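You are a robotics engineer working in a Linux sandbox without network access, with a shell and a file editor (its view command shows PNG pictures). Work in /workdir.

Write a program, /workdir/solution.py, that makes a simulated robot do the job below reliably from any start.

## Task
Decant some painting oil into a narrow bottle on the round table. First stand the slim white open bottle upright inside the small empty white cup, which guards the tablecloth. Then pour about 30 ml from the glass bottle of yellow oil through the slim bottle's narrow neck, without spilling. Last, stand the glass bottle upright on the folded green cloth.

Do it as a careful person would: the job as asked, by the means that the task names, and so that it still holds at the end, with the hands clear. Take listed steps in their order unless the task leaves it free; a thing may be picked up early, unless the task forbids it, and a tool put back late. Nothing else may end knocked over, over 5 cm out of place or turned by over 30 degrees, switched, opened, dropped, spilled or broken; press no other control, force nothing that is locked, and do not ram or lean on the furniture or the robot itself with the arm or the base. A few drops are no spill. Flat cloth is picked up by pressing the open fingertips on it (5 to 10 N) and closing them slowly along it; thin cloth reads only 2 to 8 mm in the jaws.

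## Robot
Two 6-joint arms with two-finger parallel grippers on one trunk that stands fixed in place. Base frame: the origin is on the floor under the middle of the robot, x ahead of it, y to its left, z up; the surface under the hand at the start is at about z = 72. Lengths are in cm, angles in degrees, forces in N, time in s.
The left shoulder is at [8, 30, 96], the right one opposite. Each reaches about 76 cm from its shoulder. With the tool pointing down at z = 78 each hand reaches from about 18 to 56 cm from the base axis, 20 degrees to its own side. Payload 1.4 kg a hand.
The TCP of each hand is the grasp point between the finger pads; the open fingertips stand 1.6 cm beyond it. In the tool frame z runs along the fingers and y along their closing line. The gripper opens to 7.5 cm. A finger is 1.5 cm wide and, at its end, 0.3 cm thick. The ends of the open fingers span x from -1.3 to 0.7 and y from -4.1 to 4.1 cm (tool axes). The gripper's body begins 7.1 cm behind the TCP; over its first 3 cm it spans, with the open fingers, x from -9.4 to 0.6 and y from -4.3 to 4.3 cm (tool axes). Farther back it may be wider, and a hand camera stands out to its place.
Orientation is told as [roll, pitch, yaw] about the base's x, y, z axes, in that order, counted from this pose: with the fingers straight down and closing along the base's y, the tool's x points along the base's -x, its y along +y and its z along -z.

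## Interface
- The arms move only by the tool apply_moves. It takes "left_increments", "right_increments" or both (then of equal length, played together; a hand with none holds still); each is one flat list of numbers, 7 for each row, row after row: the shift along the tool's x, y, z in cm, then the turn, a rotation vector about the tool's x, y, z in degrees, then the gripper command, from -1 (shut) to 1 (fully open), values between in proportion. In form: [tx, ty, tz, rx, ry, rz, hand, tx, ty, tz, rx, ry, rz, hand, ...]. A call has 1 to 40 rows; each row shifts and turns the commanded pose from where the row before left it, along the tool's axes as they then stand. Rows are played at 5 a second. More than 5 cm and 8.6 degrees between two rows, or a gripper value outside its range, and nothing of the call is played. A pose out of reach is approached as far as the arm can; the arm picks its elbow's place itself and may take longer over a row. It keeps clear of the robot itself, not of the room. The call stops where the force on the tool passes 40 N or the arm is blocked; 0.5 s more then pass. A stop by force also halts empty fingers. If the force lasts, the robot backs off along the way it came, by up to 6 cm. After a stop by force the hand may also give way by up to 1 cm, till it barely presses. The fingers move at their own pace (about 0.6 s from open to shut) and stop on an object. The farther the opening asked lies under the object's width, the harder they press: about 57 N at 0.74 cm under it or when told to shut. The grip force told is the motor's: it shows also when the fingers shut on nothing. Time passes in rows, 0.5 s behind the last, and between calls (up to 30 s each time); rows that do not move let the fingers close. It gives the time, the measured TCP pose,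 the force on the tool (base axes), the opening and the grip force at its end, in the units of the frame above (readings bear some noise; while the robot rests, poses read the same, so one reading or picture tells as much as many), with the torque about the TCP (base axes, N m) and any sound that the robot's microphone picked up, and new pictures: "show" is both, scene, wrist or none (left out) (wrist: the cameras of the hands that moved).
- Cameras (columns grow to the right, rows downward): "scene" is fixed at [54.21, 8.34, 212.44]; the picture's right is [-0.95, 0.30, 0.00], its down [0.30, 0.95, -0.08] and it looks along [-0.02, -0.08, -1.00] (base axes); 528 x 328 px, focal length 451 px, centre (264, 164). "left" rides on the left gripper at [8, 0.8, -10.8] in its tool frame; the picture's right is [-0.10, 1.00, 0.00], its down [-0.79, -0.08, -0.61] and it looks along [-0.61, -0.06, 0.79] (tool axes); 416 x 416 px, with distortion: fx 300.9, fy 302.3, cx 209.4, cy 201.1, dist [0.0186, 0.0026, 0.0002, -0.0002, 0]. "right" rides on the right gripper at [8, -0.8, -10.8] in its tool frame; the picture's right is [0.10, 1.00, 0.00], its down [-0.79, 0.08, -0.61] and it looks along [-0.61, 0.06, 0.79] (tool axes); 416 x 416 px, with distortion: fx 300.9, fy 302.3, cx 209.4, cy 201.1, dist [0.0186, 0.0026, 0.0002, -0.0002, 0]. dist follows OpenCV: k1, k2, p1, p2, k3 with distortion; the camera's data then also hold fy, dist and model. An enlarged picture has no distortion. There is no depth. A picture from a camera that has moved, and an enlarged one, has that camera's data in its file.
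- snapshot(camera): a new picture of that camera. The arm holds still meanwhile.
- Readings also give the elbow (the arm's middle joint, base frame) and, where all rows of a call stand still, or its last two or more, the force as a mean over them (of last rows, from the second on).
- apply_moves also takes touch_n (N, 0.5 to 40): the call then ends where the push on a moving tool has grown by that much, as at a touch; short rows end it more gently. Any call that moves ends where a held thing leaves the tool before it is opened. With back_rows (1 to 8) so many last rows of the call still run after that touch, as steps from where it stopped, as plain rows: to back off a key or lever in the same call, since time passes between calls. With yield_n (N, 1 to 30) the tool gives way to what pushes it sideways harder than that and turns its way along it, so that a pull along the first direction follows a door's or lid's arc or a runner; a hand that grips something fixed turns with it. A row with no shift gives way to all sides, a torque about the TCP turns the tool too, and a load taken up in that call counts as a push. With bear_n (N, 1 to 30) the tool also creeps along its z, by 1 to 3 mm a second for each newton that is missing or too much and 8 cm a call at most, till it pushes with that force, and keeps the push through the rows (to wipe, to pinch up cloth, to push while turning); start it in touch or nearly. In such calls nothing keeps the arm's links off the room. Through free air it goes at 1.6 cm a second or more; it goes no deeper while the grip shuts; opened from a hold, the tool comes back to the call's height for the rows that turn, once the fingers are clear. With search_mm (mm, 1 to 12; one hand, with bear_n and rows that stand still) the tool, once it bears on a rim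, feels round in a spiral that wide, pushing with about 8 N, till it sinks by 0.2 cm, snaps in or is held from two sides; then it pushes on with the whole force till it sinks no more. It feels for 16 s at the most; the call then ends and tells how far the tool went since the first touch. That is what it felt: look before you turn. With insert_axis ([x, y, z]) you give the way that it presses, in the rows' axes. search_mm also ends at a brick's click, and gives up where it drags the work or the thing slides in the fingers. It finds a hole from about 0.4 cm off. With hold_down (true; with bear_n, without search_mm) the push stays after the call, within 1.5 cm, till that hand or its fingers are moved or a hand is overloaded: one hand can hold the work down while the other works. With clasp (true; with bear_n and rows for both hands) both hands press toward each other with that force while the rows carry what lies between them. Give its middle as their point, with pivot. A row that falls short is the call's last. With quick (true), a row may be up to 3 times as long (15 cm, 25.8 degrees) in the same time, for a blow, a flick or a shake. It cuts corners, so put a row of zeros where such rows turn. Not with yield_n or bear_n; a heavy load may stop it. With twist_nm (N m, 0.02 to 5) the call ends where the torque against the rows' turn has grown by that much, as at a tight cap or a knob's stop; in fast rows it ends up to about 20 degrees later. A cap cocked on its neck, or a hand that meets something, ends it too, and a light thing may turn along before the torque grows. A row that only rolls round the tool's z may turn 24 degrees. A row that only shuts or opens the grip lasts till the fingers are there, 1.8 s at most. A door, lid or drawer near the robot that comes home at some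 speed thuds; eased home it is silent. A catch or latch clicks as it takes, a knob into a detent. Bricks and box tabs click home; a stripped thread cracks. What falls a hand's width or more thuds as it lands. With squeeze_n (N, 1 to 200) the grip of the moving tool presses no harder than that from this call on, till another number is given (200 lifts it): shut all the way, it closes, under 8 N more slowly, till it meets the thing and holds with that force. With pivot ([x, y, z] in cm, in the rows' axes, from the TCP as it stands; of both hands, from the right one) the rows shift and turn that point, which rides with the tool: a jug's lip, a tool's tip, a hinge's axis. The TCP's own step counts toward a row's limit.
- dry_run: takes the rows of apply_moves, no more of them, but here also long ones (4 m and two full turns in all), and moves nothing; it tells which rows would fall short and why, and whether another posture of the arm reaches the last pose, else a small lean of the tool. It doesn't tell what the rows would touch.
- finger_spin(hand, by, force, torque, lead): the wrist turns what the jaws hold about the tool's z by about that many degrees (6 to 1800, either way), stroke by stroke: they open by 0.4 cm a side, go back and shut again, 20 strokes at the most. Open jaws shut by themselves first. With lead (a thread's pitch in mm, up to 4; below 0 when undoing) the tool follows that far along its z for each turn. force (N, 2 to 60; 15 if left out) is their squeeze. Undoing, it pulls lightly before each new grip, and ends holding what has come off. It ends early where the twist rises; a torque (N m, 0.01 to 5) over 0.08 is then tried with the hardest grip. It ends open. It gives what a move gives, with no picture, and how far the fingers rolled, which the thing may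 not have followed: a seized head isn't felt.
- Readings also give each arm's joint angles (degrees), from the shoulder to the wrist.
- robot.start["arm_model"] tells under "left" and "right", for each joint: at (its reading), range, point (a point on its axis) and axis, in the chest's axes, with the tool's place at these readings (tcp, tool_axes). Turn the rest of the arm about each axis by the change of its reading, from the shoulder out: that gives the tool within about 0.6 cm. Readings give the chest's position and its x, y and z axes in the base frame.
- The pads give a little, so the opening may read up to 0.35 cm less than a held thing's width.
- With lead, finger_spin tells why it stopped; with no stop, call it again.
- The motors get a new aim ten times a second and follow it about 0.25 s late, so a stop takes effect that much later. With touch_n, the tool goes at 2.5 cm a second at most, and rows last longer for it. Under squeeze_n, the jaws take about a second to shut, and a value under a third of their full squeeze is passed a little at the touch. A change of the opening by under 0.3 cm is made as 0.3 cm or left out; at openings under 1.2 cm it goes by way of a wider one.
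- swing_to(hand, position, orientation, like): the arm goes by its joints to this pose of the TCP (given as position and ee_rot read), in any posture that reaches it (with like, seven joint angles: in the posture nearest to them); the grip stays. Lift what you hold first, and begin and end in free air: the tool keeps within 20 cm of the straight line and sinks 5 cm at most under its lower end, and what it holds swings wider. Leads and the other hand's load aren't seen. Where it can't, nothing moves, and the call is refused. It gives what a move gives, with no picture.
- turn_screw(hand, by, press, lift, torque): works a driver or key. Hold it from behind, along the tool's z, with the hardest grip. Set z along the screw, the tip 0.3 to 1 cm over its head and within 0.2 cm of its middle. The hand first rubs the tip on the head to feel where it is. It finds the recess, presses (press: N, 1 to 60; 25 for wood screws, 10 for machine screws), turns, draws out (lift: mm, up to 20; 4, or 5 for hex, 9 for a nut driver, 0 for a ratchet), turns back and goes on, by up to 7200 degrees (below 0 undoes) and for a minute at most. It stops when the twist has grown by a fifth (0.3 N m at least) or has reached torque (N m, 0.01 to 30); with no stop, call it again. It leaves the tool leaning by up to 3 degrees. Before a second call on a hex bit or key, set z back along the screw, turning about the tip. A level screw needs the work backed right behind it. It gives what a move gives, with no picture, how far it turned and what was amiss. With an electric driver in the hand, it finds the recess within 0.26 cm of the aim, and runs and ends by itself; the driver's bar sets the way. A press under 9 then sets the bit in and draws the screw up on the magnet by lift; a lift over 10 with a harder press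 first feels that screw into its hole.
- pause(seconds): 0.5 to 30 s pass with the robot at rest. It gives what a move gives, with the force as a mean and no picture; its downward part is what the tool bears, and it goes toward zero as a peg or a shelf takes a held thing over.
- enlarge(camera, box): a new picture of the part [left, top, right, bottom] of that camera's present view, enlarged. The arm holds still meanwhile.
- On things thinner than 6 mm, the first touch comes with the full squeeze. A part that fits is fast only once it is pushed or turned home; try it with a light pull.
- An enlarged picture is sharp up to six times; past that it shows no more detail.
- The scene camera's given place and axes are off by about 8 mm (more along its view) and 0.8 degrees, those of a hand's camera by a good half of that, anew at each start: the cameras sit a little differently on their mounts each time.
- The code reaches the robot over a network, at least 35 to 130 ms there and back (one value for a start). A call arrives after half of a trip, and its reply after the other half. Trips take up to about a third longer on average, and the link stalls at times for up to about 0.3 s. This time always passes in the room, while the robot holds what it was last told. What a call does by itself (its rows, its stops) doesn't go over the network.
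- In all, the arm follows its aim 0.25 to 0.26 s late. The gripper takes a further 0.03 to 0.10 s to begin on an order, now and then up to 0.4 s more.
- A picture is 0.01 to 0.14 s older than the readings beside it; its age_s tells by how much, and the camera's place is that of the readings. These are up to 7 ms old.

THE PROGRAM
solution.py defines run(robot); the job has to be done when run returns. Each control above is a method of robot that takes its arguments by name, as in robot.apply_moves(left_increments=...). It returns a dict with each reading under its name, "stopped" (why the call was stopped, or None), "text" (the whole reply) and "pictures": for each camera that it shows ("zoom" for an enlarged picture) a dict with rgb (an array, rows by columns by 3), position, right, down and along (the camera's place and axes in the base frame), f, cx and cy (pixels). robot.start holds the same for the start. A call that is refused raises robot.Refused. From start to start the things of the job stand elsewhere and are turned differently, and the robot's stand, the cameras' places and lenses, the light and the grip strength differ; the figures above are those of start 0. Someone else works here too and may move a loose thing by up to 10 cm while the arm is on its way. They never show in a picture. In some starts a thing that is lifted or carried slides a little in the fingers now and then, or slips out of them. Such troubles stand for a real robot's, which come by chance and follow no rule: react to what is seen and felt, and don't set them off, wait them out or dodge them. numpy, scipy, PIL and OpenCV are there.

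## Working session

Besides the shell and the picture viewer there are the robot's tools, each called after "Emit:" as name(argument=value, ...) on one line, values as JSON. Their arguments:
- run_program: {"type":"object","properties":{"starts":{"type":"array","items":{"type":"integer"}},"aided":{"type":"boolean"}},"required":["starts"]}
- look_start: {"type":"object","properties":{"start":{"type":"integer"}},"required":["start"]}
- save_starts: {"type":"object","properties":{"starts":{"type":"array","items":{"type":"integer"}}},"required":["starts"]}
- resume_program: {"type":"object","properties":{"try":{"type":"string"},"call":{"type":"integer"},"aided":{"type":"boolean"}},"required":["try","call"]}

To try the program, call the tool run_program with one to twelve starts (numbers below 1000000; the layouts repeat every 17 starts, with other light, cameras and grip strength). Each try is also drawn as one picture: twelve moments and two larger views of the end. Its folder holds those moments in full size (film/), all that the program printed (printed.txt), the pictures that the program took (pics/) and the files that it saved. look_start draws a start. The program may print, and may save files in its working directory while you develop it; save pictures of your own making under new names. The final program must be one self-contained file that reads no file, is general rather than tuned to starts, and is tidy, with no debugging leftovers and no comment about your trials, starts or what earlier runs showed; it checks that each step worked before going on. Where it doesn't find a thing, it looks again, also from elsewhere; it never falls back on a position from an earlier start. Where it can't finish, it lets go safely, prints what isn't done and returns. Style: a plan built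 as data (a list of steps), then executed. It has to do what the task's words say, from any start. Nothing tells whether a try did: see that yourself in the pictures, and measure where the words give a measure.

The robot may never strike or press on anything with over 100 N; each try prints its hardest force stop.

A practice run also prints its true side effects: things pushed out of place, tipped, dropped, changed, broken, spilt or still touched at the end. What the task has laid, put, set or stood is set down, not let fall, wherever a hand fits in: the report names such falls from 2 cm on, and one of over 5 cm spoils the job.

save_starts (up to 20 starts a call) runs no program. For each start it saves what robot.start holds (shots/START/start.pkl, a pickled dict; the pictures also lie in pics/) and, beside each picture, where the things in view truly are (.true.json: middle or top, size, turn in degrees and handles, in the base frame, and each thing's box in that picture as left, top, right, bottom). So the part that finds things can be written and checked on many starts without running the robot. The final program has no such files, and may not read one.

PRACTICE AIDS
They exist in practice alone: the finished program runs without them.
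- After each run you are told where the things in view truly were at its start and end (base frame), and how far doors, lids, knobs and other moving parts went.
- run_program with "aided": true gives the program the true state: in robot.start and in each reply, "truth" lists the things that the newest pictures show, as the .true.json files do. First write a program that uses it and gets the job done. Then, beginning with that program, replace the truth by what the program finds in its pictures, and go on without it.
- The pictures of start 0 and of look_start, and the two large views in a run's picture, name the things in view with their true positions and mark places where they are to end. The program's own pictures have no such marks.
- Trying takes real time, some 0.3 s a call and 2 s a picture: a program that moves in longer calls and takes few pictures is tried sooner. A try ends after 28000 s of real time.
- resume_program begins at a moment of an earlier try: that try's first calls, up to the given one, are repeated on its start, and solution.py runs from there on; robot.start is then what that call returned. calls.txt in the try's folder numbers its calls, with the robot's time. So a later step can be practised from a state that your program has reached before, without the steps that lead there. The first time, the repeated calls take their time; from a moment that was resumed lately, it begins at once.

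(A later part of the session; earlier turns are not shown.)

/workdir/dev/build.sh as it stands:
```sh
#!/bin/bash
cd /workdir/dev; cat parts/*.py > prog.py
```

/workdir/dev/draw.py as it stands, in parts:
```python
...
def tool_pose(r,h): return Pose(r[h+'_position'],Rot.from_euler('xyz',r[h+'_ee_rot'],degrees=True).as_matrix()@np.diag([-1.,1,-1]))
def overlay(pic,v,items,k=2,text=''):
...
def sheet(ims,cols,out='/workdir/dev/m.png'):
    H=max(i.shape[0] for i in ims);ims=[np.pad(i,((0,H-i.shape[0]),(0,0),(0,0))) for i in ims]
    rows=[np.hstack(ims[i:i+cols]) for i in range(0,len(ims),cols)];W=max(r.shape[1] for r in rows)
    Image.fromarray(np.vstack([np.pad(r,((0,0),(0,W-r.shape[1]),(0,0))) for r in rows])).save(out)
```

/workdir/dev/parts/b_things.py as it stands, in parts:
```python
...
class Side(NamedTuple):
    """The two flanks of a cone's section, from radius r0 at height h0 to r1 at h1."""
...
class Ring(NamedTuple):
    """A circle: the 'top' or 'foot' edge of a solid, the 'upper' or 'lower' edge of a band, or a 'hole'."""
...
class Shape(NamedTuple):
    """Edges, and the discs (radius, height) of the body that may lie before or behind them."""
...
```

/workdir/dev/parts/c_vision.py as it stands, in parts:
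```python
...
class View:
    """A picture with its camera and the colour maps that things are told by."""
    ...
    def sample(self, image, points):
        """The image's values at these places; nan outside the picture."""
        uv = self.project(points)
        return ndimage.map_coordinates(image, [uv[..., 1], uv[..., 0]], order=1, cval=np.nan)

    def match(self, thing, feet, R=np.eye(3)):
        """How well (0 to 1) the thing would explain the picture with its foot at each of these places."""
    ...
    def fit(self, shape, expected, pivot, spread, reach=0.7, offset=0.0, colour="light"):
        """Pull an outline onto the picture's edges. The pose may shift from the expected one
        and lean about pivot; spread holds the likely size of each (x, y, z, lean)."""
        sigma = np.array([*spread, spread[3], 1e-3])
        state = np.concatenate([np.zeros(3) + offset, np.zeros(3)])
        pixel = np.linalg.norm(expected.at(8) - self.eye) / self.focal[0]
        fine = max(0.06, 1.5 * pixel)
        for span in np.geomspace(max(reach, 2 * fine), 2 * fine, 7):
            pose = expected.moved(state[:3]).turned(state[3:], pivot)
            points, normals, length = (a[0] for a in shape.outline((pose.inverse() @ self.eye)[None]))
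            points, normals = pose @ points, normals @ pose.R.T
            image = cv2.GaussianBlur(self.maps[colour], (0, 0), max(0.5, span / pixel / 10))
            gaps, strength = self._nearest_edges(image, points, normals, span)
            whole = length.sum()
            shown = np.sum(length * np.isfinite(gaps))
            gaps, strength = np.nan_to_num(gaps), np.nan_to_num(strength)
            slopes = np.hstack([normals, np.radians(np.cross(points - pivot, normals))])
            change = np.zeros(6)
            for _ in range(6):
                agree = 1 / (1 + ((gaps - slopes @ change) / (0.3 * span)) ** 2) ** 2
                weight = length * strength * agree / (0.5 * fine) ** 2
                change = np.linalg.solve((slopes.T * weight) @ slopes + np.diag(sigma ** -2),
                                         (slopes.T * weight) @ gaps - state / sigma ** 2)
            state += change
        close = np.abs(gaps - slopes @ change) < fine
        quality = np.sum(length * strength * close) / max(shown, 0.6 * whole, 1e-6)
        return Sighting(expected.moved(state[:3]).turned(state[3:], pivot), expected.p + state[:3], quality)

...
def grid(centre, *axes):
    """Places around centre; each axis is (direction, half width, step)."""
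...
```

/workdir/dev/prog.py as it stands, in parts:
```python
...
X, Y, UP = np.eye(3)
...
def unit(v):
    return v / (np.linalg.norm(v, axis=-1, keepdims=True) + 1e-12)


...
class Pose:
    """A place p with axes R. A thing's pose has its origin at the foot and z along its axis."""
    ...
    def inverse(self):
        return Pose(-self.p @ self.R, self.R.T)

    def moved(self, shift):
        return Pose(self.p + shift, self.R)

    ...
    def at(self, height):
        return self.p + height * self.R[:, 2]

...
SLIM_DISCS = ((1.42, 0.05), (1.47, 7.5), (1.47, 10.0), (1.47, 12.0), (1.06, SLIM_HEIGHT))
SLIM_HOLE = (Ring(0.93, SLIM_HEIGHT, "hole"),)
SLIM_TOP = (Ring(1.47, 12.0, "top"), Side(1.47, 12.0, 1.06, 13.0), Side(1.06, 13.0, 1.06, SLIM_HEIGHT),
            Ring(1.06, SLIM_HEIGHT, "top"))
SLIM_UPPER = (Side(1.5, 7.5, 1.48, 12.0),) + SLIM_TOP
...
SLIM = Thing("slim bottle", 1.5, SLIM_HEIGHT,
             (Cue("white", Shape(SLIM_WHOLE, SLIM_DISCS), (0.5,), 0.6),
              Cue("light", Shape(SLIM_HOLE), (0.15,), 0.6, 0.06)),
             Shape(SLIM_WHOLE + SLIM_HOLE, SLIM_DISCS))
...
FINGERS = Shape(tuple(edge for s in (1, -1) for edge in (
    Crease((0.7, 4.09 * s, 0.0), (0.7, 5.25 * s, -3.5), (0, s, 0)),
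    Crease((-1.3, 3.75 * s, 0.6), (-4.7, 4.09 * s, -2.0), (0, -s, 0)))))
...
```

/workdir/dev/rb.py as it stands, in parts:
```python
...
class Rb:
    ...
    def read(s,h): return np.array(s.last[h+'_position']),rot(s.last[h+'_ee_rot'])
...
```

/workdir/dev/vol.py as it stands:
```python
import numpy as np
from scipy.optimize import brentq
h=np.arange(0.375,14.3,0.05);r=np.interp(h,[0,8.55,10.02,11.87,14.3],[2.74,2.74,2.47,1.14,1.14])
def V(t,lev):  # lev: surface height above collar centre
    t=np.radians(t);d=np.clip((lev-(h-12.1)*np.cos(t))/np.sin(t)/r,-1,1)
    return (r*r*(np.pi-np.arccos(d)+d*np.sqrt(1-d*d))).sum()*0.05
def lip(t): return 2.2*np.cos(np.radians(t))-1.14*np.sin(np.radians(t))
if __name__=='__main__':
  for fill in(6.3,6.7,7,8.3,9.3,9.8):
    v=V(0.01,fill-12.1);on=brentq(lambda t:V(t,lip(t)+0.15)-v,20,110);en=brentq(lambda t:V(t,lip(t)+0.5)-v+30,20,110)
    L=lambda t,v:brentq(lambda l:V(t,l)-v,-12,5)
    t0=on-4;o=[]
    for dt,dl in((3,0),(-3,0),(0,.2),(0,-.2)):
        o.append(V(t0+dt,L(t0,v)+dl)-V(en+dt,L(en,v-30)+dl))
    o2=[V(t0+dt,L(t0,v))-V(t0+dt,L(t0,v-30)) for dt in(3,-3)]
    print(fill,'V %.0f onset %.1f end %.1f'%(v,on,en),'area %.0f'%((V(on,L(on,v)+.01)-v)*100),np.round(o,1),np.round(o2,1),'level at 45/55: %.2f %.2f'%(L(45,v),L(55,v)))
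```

```bash
cd /workdir/dev; python - <<'EOF'
import re
s=open('parts/c_vision.py').read()
s=s.replace('''        sigma = np.array([*spread, spread[3], 1e-3])
''','''        axis = np.concatenate([np.zeros(3), expected.R[:, 2]])
        prior = np.diag(np.array([*spread, spread[3], spread[3]], float) ** -2) + 1e4 * np.outer(axis, axis)
''')
s=s.replace('''np.linalg.solve((slopes.T * weight) @ slopes + np.diag(sigma ** -2),
                                         (slopes.T * weight) @ gaps - state / sigma ** 2)''','''np.linalg.solve((slopes.T * weight) @ slopes + prior, (slopes.T * weight) @ gaps - prior @ state)''')
s=s.replace("expected.at(8) - self.eye","expected.at(10) - self.eye")
open('parts/c_vision.py','w').write(s)
EOF
./build.sh; cat > t_pour.py <<'EOF'
import pickle
from draw import *
np.set_printoptions(suppress=True,linewidth=200,precision=2)
L=pickle.load(open('../runs/010_start15/log.pkl','rb'))
def mount(h):
    tp=tool_pose(L[0],h);f=View(L[0]['pictures'][h]).fit(FINGERS,tp,tp.p,(.3,.3,.3,.3),.8,colour='dark');return -(f.place-tp.p)@tp.R
M={h:mount(h) for h in('left','right')};print(M)
RING=Shape((Ring(1.48,11.85,'foot'),Ring(1.48,12.35,'top',0.5),Ring(1.28,12.35,'upper')))
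MOUTH=Shape(SLIM_TOP+SLIM_HOLE+(Side(1.48,9,1.48,12),),SLIM_DISCS)
def T(r,n): return np.array([t['centre'] for t in r['truth'] if t['name'].startswith(n) and 'centre' in t][0])
tp=tool_pose(L[18],'right');G=tp.inverse()@Pose(T(L[18],'lins')-7.15*UP);slim=T(L[11],'empty')-7.5*UP
ims=[];zs=[]
for i,r in enumerate(L):
    if 'clock' in r: last=r
    if i<18 or i>56: continue
    tp=tool_pose(last,'right')
    if 'right' in r['pictures']:
        pic=r['pictures']['right'];v=View(pic,tp.R@M['right'])
        f=v.fit(RING,tp@G,tp.p,(.4,.4,.4,2),0.8 if i==18 else 0.3);g=tp.inverse()@f.seen
        if i==18: G=g
        it=[(RING,f.seen,(255,0,0))];o=''
        if i>20:
            m=v.fit(MOUTH,Pose(slim),slim+15*UP,(1,1,1,3),1.0 if i<23 else 0.6);it+=[(MOUTH,m.seen,(0,255,0))];slim=m.seen.at(15)-15*UP
            a=f.seen.R[:,2];lip=f.seen.at(14.3)+1.2*unit(a*a[2]-UP);tl=T(r,'lins')+7.15*a+1.2*unit(a*a[2]-UP)
            o=f'mouth {m.seen.at(15)} {m.quality:.2f} gap {lip-m.seen.at(15)} true {tl-T(L[11],"empty")-7.5*UP} tilt {(tp@G).tilt:.1f}'
        print(i,g.at(12.1),g.R[:,2],'%.2f'%f.quality,o);ims.append(overlay(pic,v,it,1,str(i)))
    if 'zoom' in r['pictures'] and r['tag']:
        pic=r['pictures']['zoom'];v=View(pic);e=tp@G
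        if not zs:
            s=v.fit(MOUTH,Pose(T(L[11],'empty')-7.5*UP),tool_pose(last,'left').p,(.5,.5,.5,3),1.5);off=s.seen.at(15)-slim-15*UP;print('off',off,s.quality)
        f=v.fit(RING,e.moved(off),e.at(12.1)+off,(.5,.5,.5,2),0.5);off=f.seen.at(12.1)-e.at(12.1)
        print('      watcher',off,'%.2f'%f.quality,f.seen.tilt);zs.append(overlay(pic,v,[(RING,f.seen,(255,0,0)),(MOUTH,s.seen,(0,255,0))],1,str(i)))
sheet(ims[0:20:3]+zs[0:2]+zs[2::3][:3],4)
EOF
python t_pour.py
```

```text
{'left': array([-1.08, -0.16,  0.58]), 'right': array([-0.22, -0.07,  0.12])}
18 [ 4.45 -0.23 -3.8 ] [ 0.76 -0.02 -0.66] 0.99 
19 [ 4.47 -0.22 -3.85] [ 0.76 -0.02 -0.65] 0.99 
20 [ 4.44 -0.19 -3.83] [ 0.76 -0.02 -0.65] 0.98 
21 [ 4.41 -0.18 -3.81] [ 0.76 -0.02 -0.65] 0.98 mouth [60.79  6.56 89.47] 0.89 gap [0.5  0.04 1.32] true [0.53 0.13 1.41] tilt 61.9
22 [ 4.43 -0.17 -3.8 ] [ 0.76 -0.02 -0.65] 0.97 mouth [59.99  6.67 89.59] 0.66 gap [ 1.04 -0.35 -0.1 ] true [ 0.2  -0.03  0.15] tilt 63.3
off [ 1.31 -0.41 -2.57] 0.2593976544289969
      watcher [ 1.21 -0.44 -2.64] 0.45 63.219174767580874
24 [ 4.46 -0.17 -3.82] [ 0.76 -0.01 -0.65] 0.96 mouth [60.57  6.55 89.6 ] 0.68 gap [ 0.42 -0.21  0.13] true [ 0.18 -0.08  0.22] tilt 69.3
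      watcher [ 1.44 -0.31 -2.65] 0.52 69.20108915472335
26 [ 4.46 -0.19 -3.82] [ 0.76 -0.02 -0.65] 0.98 mouth [60.69  6.5  89.63] 0.72 gap [ 0.43 -0.13  0.62] true [0.37 0.06 0.68] tilt 75.2
      watcher [ 1.47 -0.43 -2.85] 0.48 75.32274607527444
28 [ 4.43 -0.15 -3.85] [ 0.76 -0.02 -0.65] 0.96 mouth [60.48  6.61 89.73] 0.61 gap [ 0.48 -0.38  0.28] true [ 0.35 -0.23  0.41] tilt 78.2
      watcher [ 1.3  -0.4  -2.62] 0.54 78.04055600187036
30 [ 4.39 -0.12 -3.79] [ 0.76 -0.01 -0.65] 0.93 mouth [60.47  6.65 89.73] 0.61 gap [ 0.67 -0.41  0.58] true [ 0.43 -0.24  0.76] tilt 79.5
      watcher [ 1.28 -0.35 -2.71] 0.45 79.17995298702448
32 [ 4.44 -0.13 -3.79] [ 0.76 -0.02 -0.65] 0.84 mouth [60.43  6.67 89.77] 0.56 gap [ 0.58 -0.4   0.79] true [ 0.33 -0.15  1.05] tilt 80.3
      watcher [ 1.15 -0.49 -2.81] 0.52 80.2672883872606
34 [ 4.42 -0.18 -3.8 ] [ 0.76 -0.02 -0.65] 0.86 mouth [60.41  6.69 89.72] 0.55 gap [ 0.63 -0.35  0.87] true [ 0.42 -0.06  1.11] tilt 81.2
      watcher [ 1.21 -0.57 -2.78] 0.51 81.45782157829251
36 [ 4.42 -0.15 -3.82] [ 0.76 -0.02 -0.65] 0.80 mouth [60.45  6.62 89.7 ] 0.62 gap [ 0.48 -0.32  0.62] true [ 0.24 -0.04  0.79] tilt 82.4
      watcher [ 1.07 -0.53 -2.77] 0.54 82.33393456039877
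38 [ 4.42 -0.15 -3.83] [ 0.76 -0.02 -0.65] 0.82 mouth [60.37  6.68 89.75] 0.51 gap [ 0.69 -0.3   0.88] true [ 0.42 -0.08  1.14] tilt 83.5
      watcher [ 0.97 -0.36 -2.71] 0.51 83.59916842992114
40 [ 4.44 -0.17 -3.85] [ 0.76 -0.02 -0.65] 0.82 mouth [60.42  6.65 89.72] 0.55 gap [ 0.58 -0.34  0.75] true [ 0.43 -0.08  0.91] tilt 84.5
      watcher [ 0.87 -0.49 -2.76] 0.58 84.6108832197277
43 [ 4.43 -0.13 -3.81] [ 0.76 -0.01 -0.65] 0.84 mouth [60.45  6.71 89.68] 0.58 gap [ 0.48 -0.44  0.7 ] true [ 0.36 -0.14  0.83] tilt 85.3
      watcher [ 0.96 -0.66 -2.7 ] 0.48 85.25429626010722
45 [ 4.42 -0.15 -3.79] [ 0.76 -0.02 -0.65] 0.85 mouth [60.34  6.71 89.79] 0.52 gap [ 0.63 -0.42  0.84] true [ 0.35 -0.08  1.06] tilt 86.5
      watcher [ 0.86 -0.56 -2.63] 0.64 86.61361535596916
47 [ 4.43 -0.16 -3.79] [ 0.76 -0.01 -0.65] 0.76 mouth [60.34  6.69 89.79] 0.50 gap [ 0.6  -0.39  0.73] true [ 0.38 -0.14  0.95] tilt 86.6
      watcher [ 0.95 -0.68 -2.33] 0.46 86.34371472673477
49 [ 4.43 -0.15 -3.81] [ 0.76 -0.01 -0.65] 0.81 mouth [60.25  6.67 89.87] 0.51 gap [ 0.65 -0.33  0.83] true [0.25 0.02 1.08] tilt 86.4
      watcher [ 1.07 -0.53 -2.4 ] 0.51 86.29231178051857
51 [ 4.43 -0.17 -3.8 ] [ 0.76 -0.02 -0.65] 0.86 mouth [60.26  6.74 89.79] 0.44 gap [ 0.67 -0.28  1.03] true [0.36 0.03 1.26] tilt 86.5
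      watcher [ 0.98 -0.54 -2.47] 0.52 86.52362355844274
53 [ 4.4  -0.14 -3.82] [ 0.76 -0.02 -0.65] 0.92 mouth [60.48  6.63 89.73] 0.55 gap [ 0.39 -0.14  1.5 ] true [0.21 0.13 1.77] tilt 80.1
      watcher [ 0.98 -0.71 -2.42] 0.53 80.0448533678245
55 [ 4.43 -0.15 -3.82] [ 0.76 -0.02 -0.65] 0.97 mouth [60.84  6.44 89.54] 0.84 gap [-0.06  0.11  1.38] true [-0.02  0.22  1.49] tilt 67.1
      watcher [ 0.94 -0.71 -2.54] 0.51 67.17806051006214
```

View /workdir/dev/m.png

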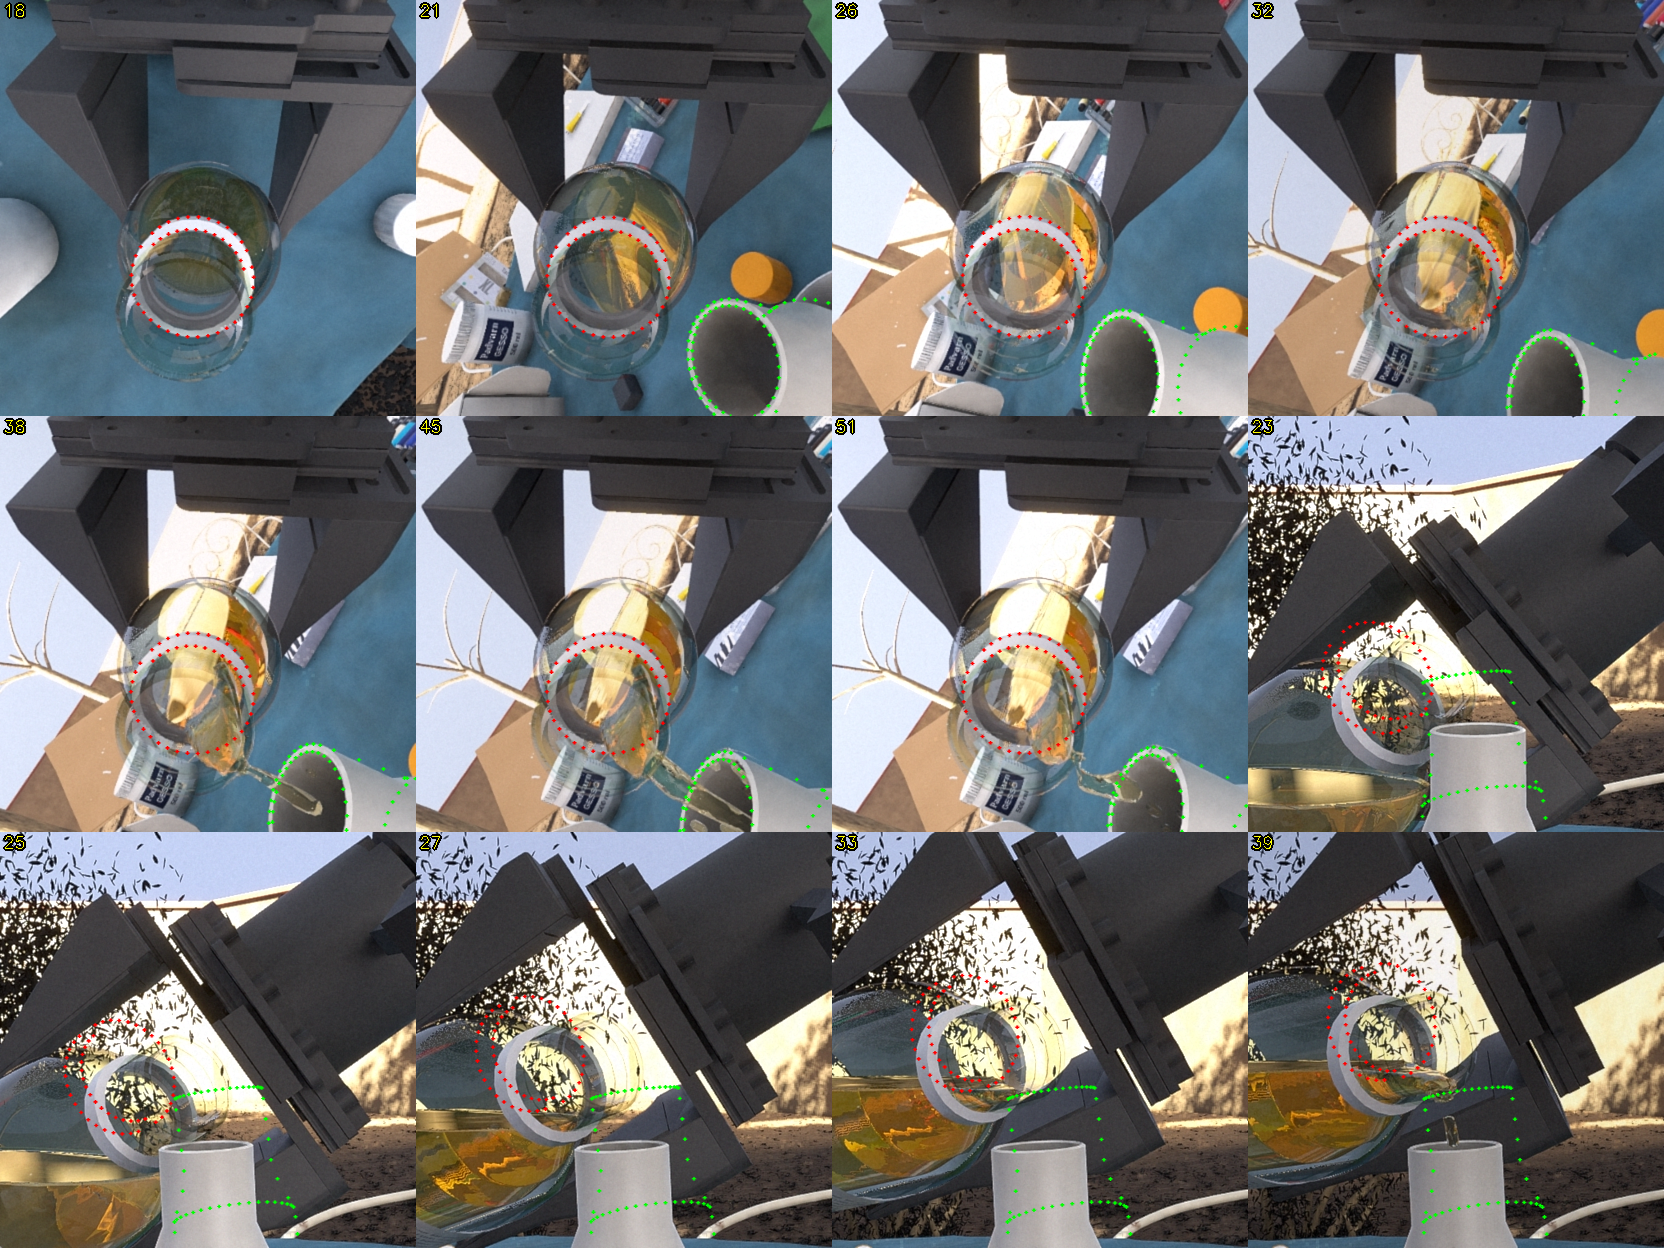

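```bash
cd /workdir/dev; cat >> parts/c_vision.py <<'EOF'
EOF
cat > t_pour.py <<'EOF'
import pickle
from draw import *
import vol
np.set_printoptions(suppress=True,linewidth=200,precision=2)
L=pickle.load(open('../runs/010_start15/log.pkl','rb'))
def mount(h):
    tp=tool_pose(L[0],h);f=View(L[0]['pictures'][h]).fit(FINGERS,tp,tp.p,(.3,.3,.3,.3),.8,colour='dark');return -(f.place-tp.p)@tp.R
M={h:mount(h) for h in('left','right')};print(M)
RING=Shape((Ring(1.48,11.85,'foot'),Ring(1.48,12.35,'top',0.5),Ring(1.28,12.35,'upper')))
BAND=Shape((Ring(1.48,11.85,'lower'),Ring(1.28,12.35,'upper')))
MOUTH=Shape(SLIM_TOP+SLIM_HOLE+(Side(1.48,9,1.48,12),),SLIM_DISCS)
def T(r,n): return np.array([t['centre'] for t in r['truth'] if t['name'].startswith(n) and 'centre' in t][0])
tp=tool_pose(L[18],'right');G=tp.inverse()@Pose(T(L[18],'lins')-7.15*UP);slim=T(L[11],'empty')-7.5*UP
lp=tool_pose(L[13],'left');v=View(L[13]['pictures']['left'],lp.R@M['left'])
feet=grid(slim,(X,3,.4),(Y,3,.4),(UP,3,.5));sc=v.match(SLIM,feet);print(sc.max(),feet[sc.argmax()]-slim)
UPPER=Shape(SLIM_UPPER,SLIM_DISCS)
s=v.fit(UPPER,Pose(slim),lp.p,(2,2,.8,3),.7,feet[sc.argmax()]-slim);print(s.quality,s.place-slim,s.seen.R[:,2])
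ims=[];zs=[overlay(L[13]['pictures']['left'],v,[(UPPER,s.seen,(255,0,0))],1)]
def level(v,B):
    a=B.R[:,2];side=unit(np.cross(UP,a));side*=np.sign(side@(v.eye-B.p));up=unit(UP-a*a[2])
    h=np.arange(7.8,11.5,.1);r=np.interp(h,[0,8.55,10.02,11.87,14.3],[2.74,2.74,2.47,1.14,1.14]);lev=np.arange(-4.5,.6,.02)[:,None]
    u=(lev-(h-12.1)*a[2])/up[2];w=np.sqrt(np.maximum(r*r-u*u,0))
    P=B.p+h[:,None]*a+u[...,None]*up+w[...,None]*side
    d=np.nan_to_num(v.sample(v.maps['amber'],P-.08*UP)-v.sample(v.maps['amber'],P+.08*UP))*(w>.3)
    sc=d.sum(1);k=sc.argmax();return lev[k,0],sc[k],P[k][w[k]>.3]
for i,r in enumerate(L):
    if 'clock' in r: last=r
    if i<18 or i>56: continue
    tp=tool_pose(last,'right')
    if 'right' in r['pictures']:
        pic=r['pictures']['right'];v=View(pic,tp.R@M['right'])
        f=v.fit(RING,tp@G,tp.p,(.4,.4,.4,2),0.8 if i==18 else 0.3);g=tp.inverse()@f.seen
        if i==18: G=g
        if i>20:
            m=v.fit(MOUTH,Pose(slim),slim+15*UP,(1,1,1,3),1.0 if i<23 else 0.6);slim=m.seen.at(15)-15*UP
    if 'zoom' in r['pictures'] and r['tag']:
        pic=r['pictures']['zoom'];v=View(pic,lp.R@M['left']);e=tp@G
        s=v.fit(MOUTH,s.seen,s.seen.at(15),(.3,.3,.3,1),.4);off=s.seen.at(15)-slim-15*UP
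        e=Pose(s.seen.at(15)+s.seen.R@(e.p-slim-15*UP),s.seen.R@e.R)
        f=v.fit(RING,e,e.at(12.1),(.3,.3,.3,2),0.4);off=f.seen.at(12.1)-e.at(12.1)
        lev,sc,P=level(v,f.seen)
        print(i,'watcher',off,'%.2f %.2f'%(s.quality,f.quality),'tilt %.1f %.1f'%((tp@G).tilt,f.seen.tilt),'level %.2f %.1f V %.1f'%(lev,sc,vol.V((tp@G).tilt,lev)));zs.append(overlay(pic,v,[(RING,f.seen,(255,0,0)),(MOUTH,s.seen,(0,255,0)),(P,Pose(),(0,0,255))],1,str(i)))
sheet(zs[:4]+zs[5::2]+zs[-1:],4)
EOF
python t_pour.py
```

```text
{'left': array([-1.08, -0.16,  0.58]), 'right': array([-0.22, -0.07,  0.12])}
0.4610847072842013 [ 1.2 -3.2  1. ]
0.40739514601684723 [0.26 0.41 0.7 ] [0.01 0.06 1.  ]
23 watcher [0.27 0.14 0.01] 0.43 0.41 tilt 63.3 65.0 level -3.84 1.2 V 78.7
25 watcher [0.21 0.09 0.07] 0.49 0.35 tilt 69.3 71.1 level -3.50 1.7 V 61.3
27 watcher [ 0.08  0.06 -0.04] 0.49 0.34 tilt 75.2 77.3 level -3.08 2.6 V 48.2
29 watcher [0.1  0.04 0.09] 0.50 0.33 tilt 78.2 80.4 level -2.82 2.7 V 43.2
31 watcher [-0.15 -0.06  0.2 ] 0.47 0.43 tilt 79.5 81.3 level -2.94 2.6 V 31.8
33 watcher [-0.08 -0.02  0.02] 0.60 0.31 tilt 80.3 82.3 level -2.90 2.5 V 29.1
35 watcher [0.17 0.08 0.12] 0.60 0.37 tilt 81.2 83.4 level -3.00 1.1 V 21.3
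37 watcher [-0.16 -0.07 -0.02] 0.66 0.38 tilt 82.4 83.9 level -2.68 3.3 V 27.6
39 watcher [-0.02 -0.01  0.13] 0.54 0.41 tilt 83.5 84.8 level -2.80 1.5 V 18.1
41 watcher [0.01 0.05 0.01] 0.53 0.33 tilt 84.5 85.5 level -2.66 2.0 V 18.6
44 watcher [-0.03 -0.04  0.25] 0.65 0.36 tilt 85.3 86.2 level -2.82 0.7 V 10.2
46 watcher [ 0.01 -0.02  0.07] 0.57 0.29 tilt 86.5 87.3 level -2.76 1.4 V 7.8
48 watcher [-0.11 -0.03 -0.11] 0.63 0.31 tilt 86.6 87.3 level -2.64 2.2 V 10.5
50 watcher [-0.21 -0.11  0.08] 0.56 0.31 tilt 86.4 87.0 level -2.84 1.2 V 6.0
52 watcher [-0.26 -0.11  0.07] 0.53 0.33 tilt 86.5 87.1 level -2.90 0.8 V 4.5
54 watcher [0.11 0.07 0.23] 0.52 0.40 tilt 80.1 80.7 level 0.58 1.0 V 220.1
56 watcher [0.13 0.05 0.1 ] 0.57 0.28 tilt 67.1 67.7 level 0.58 0.5 V 244.2
```

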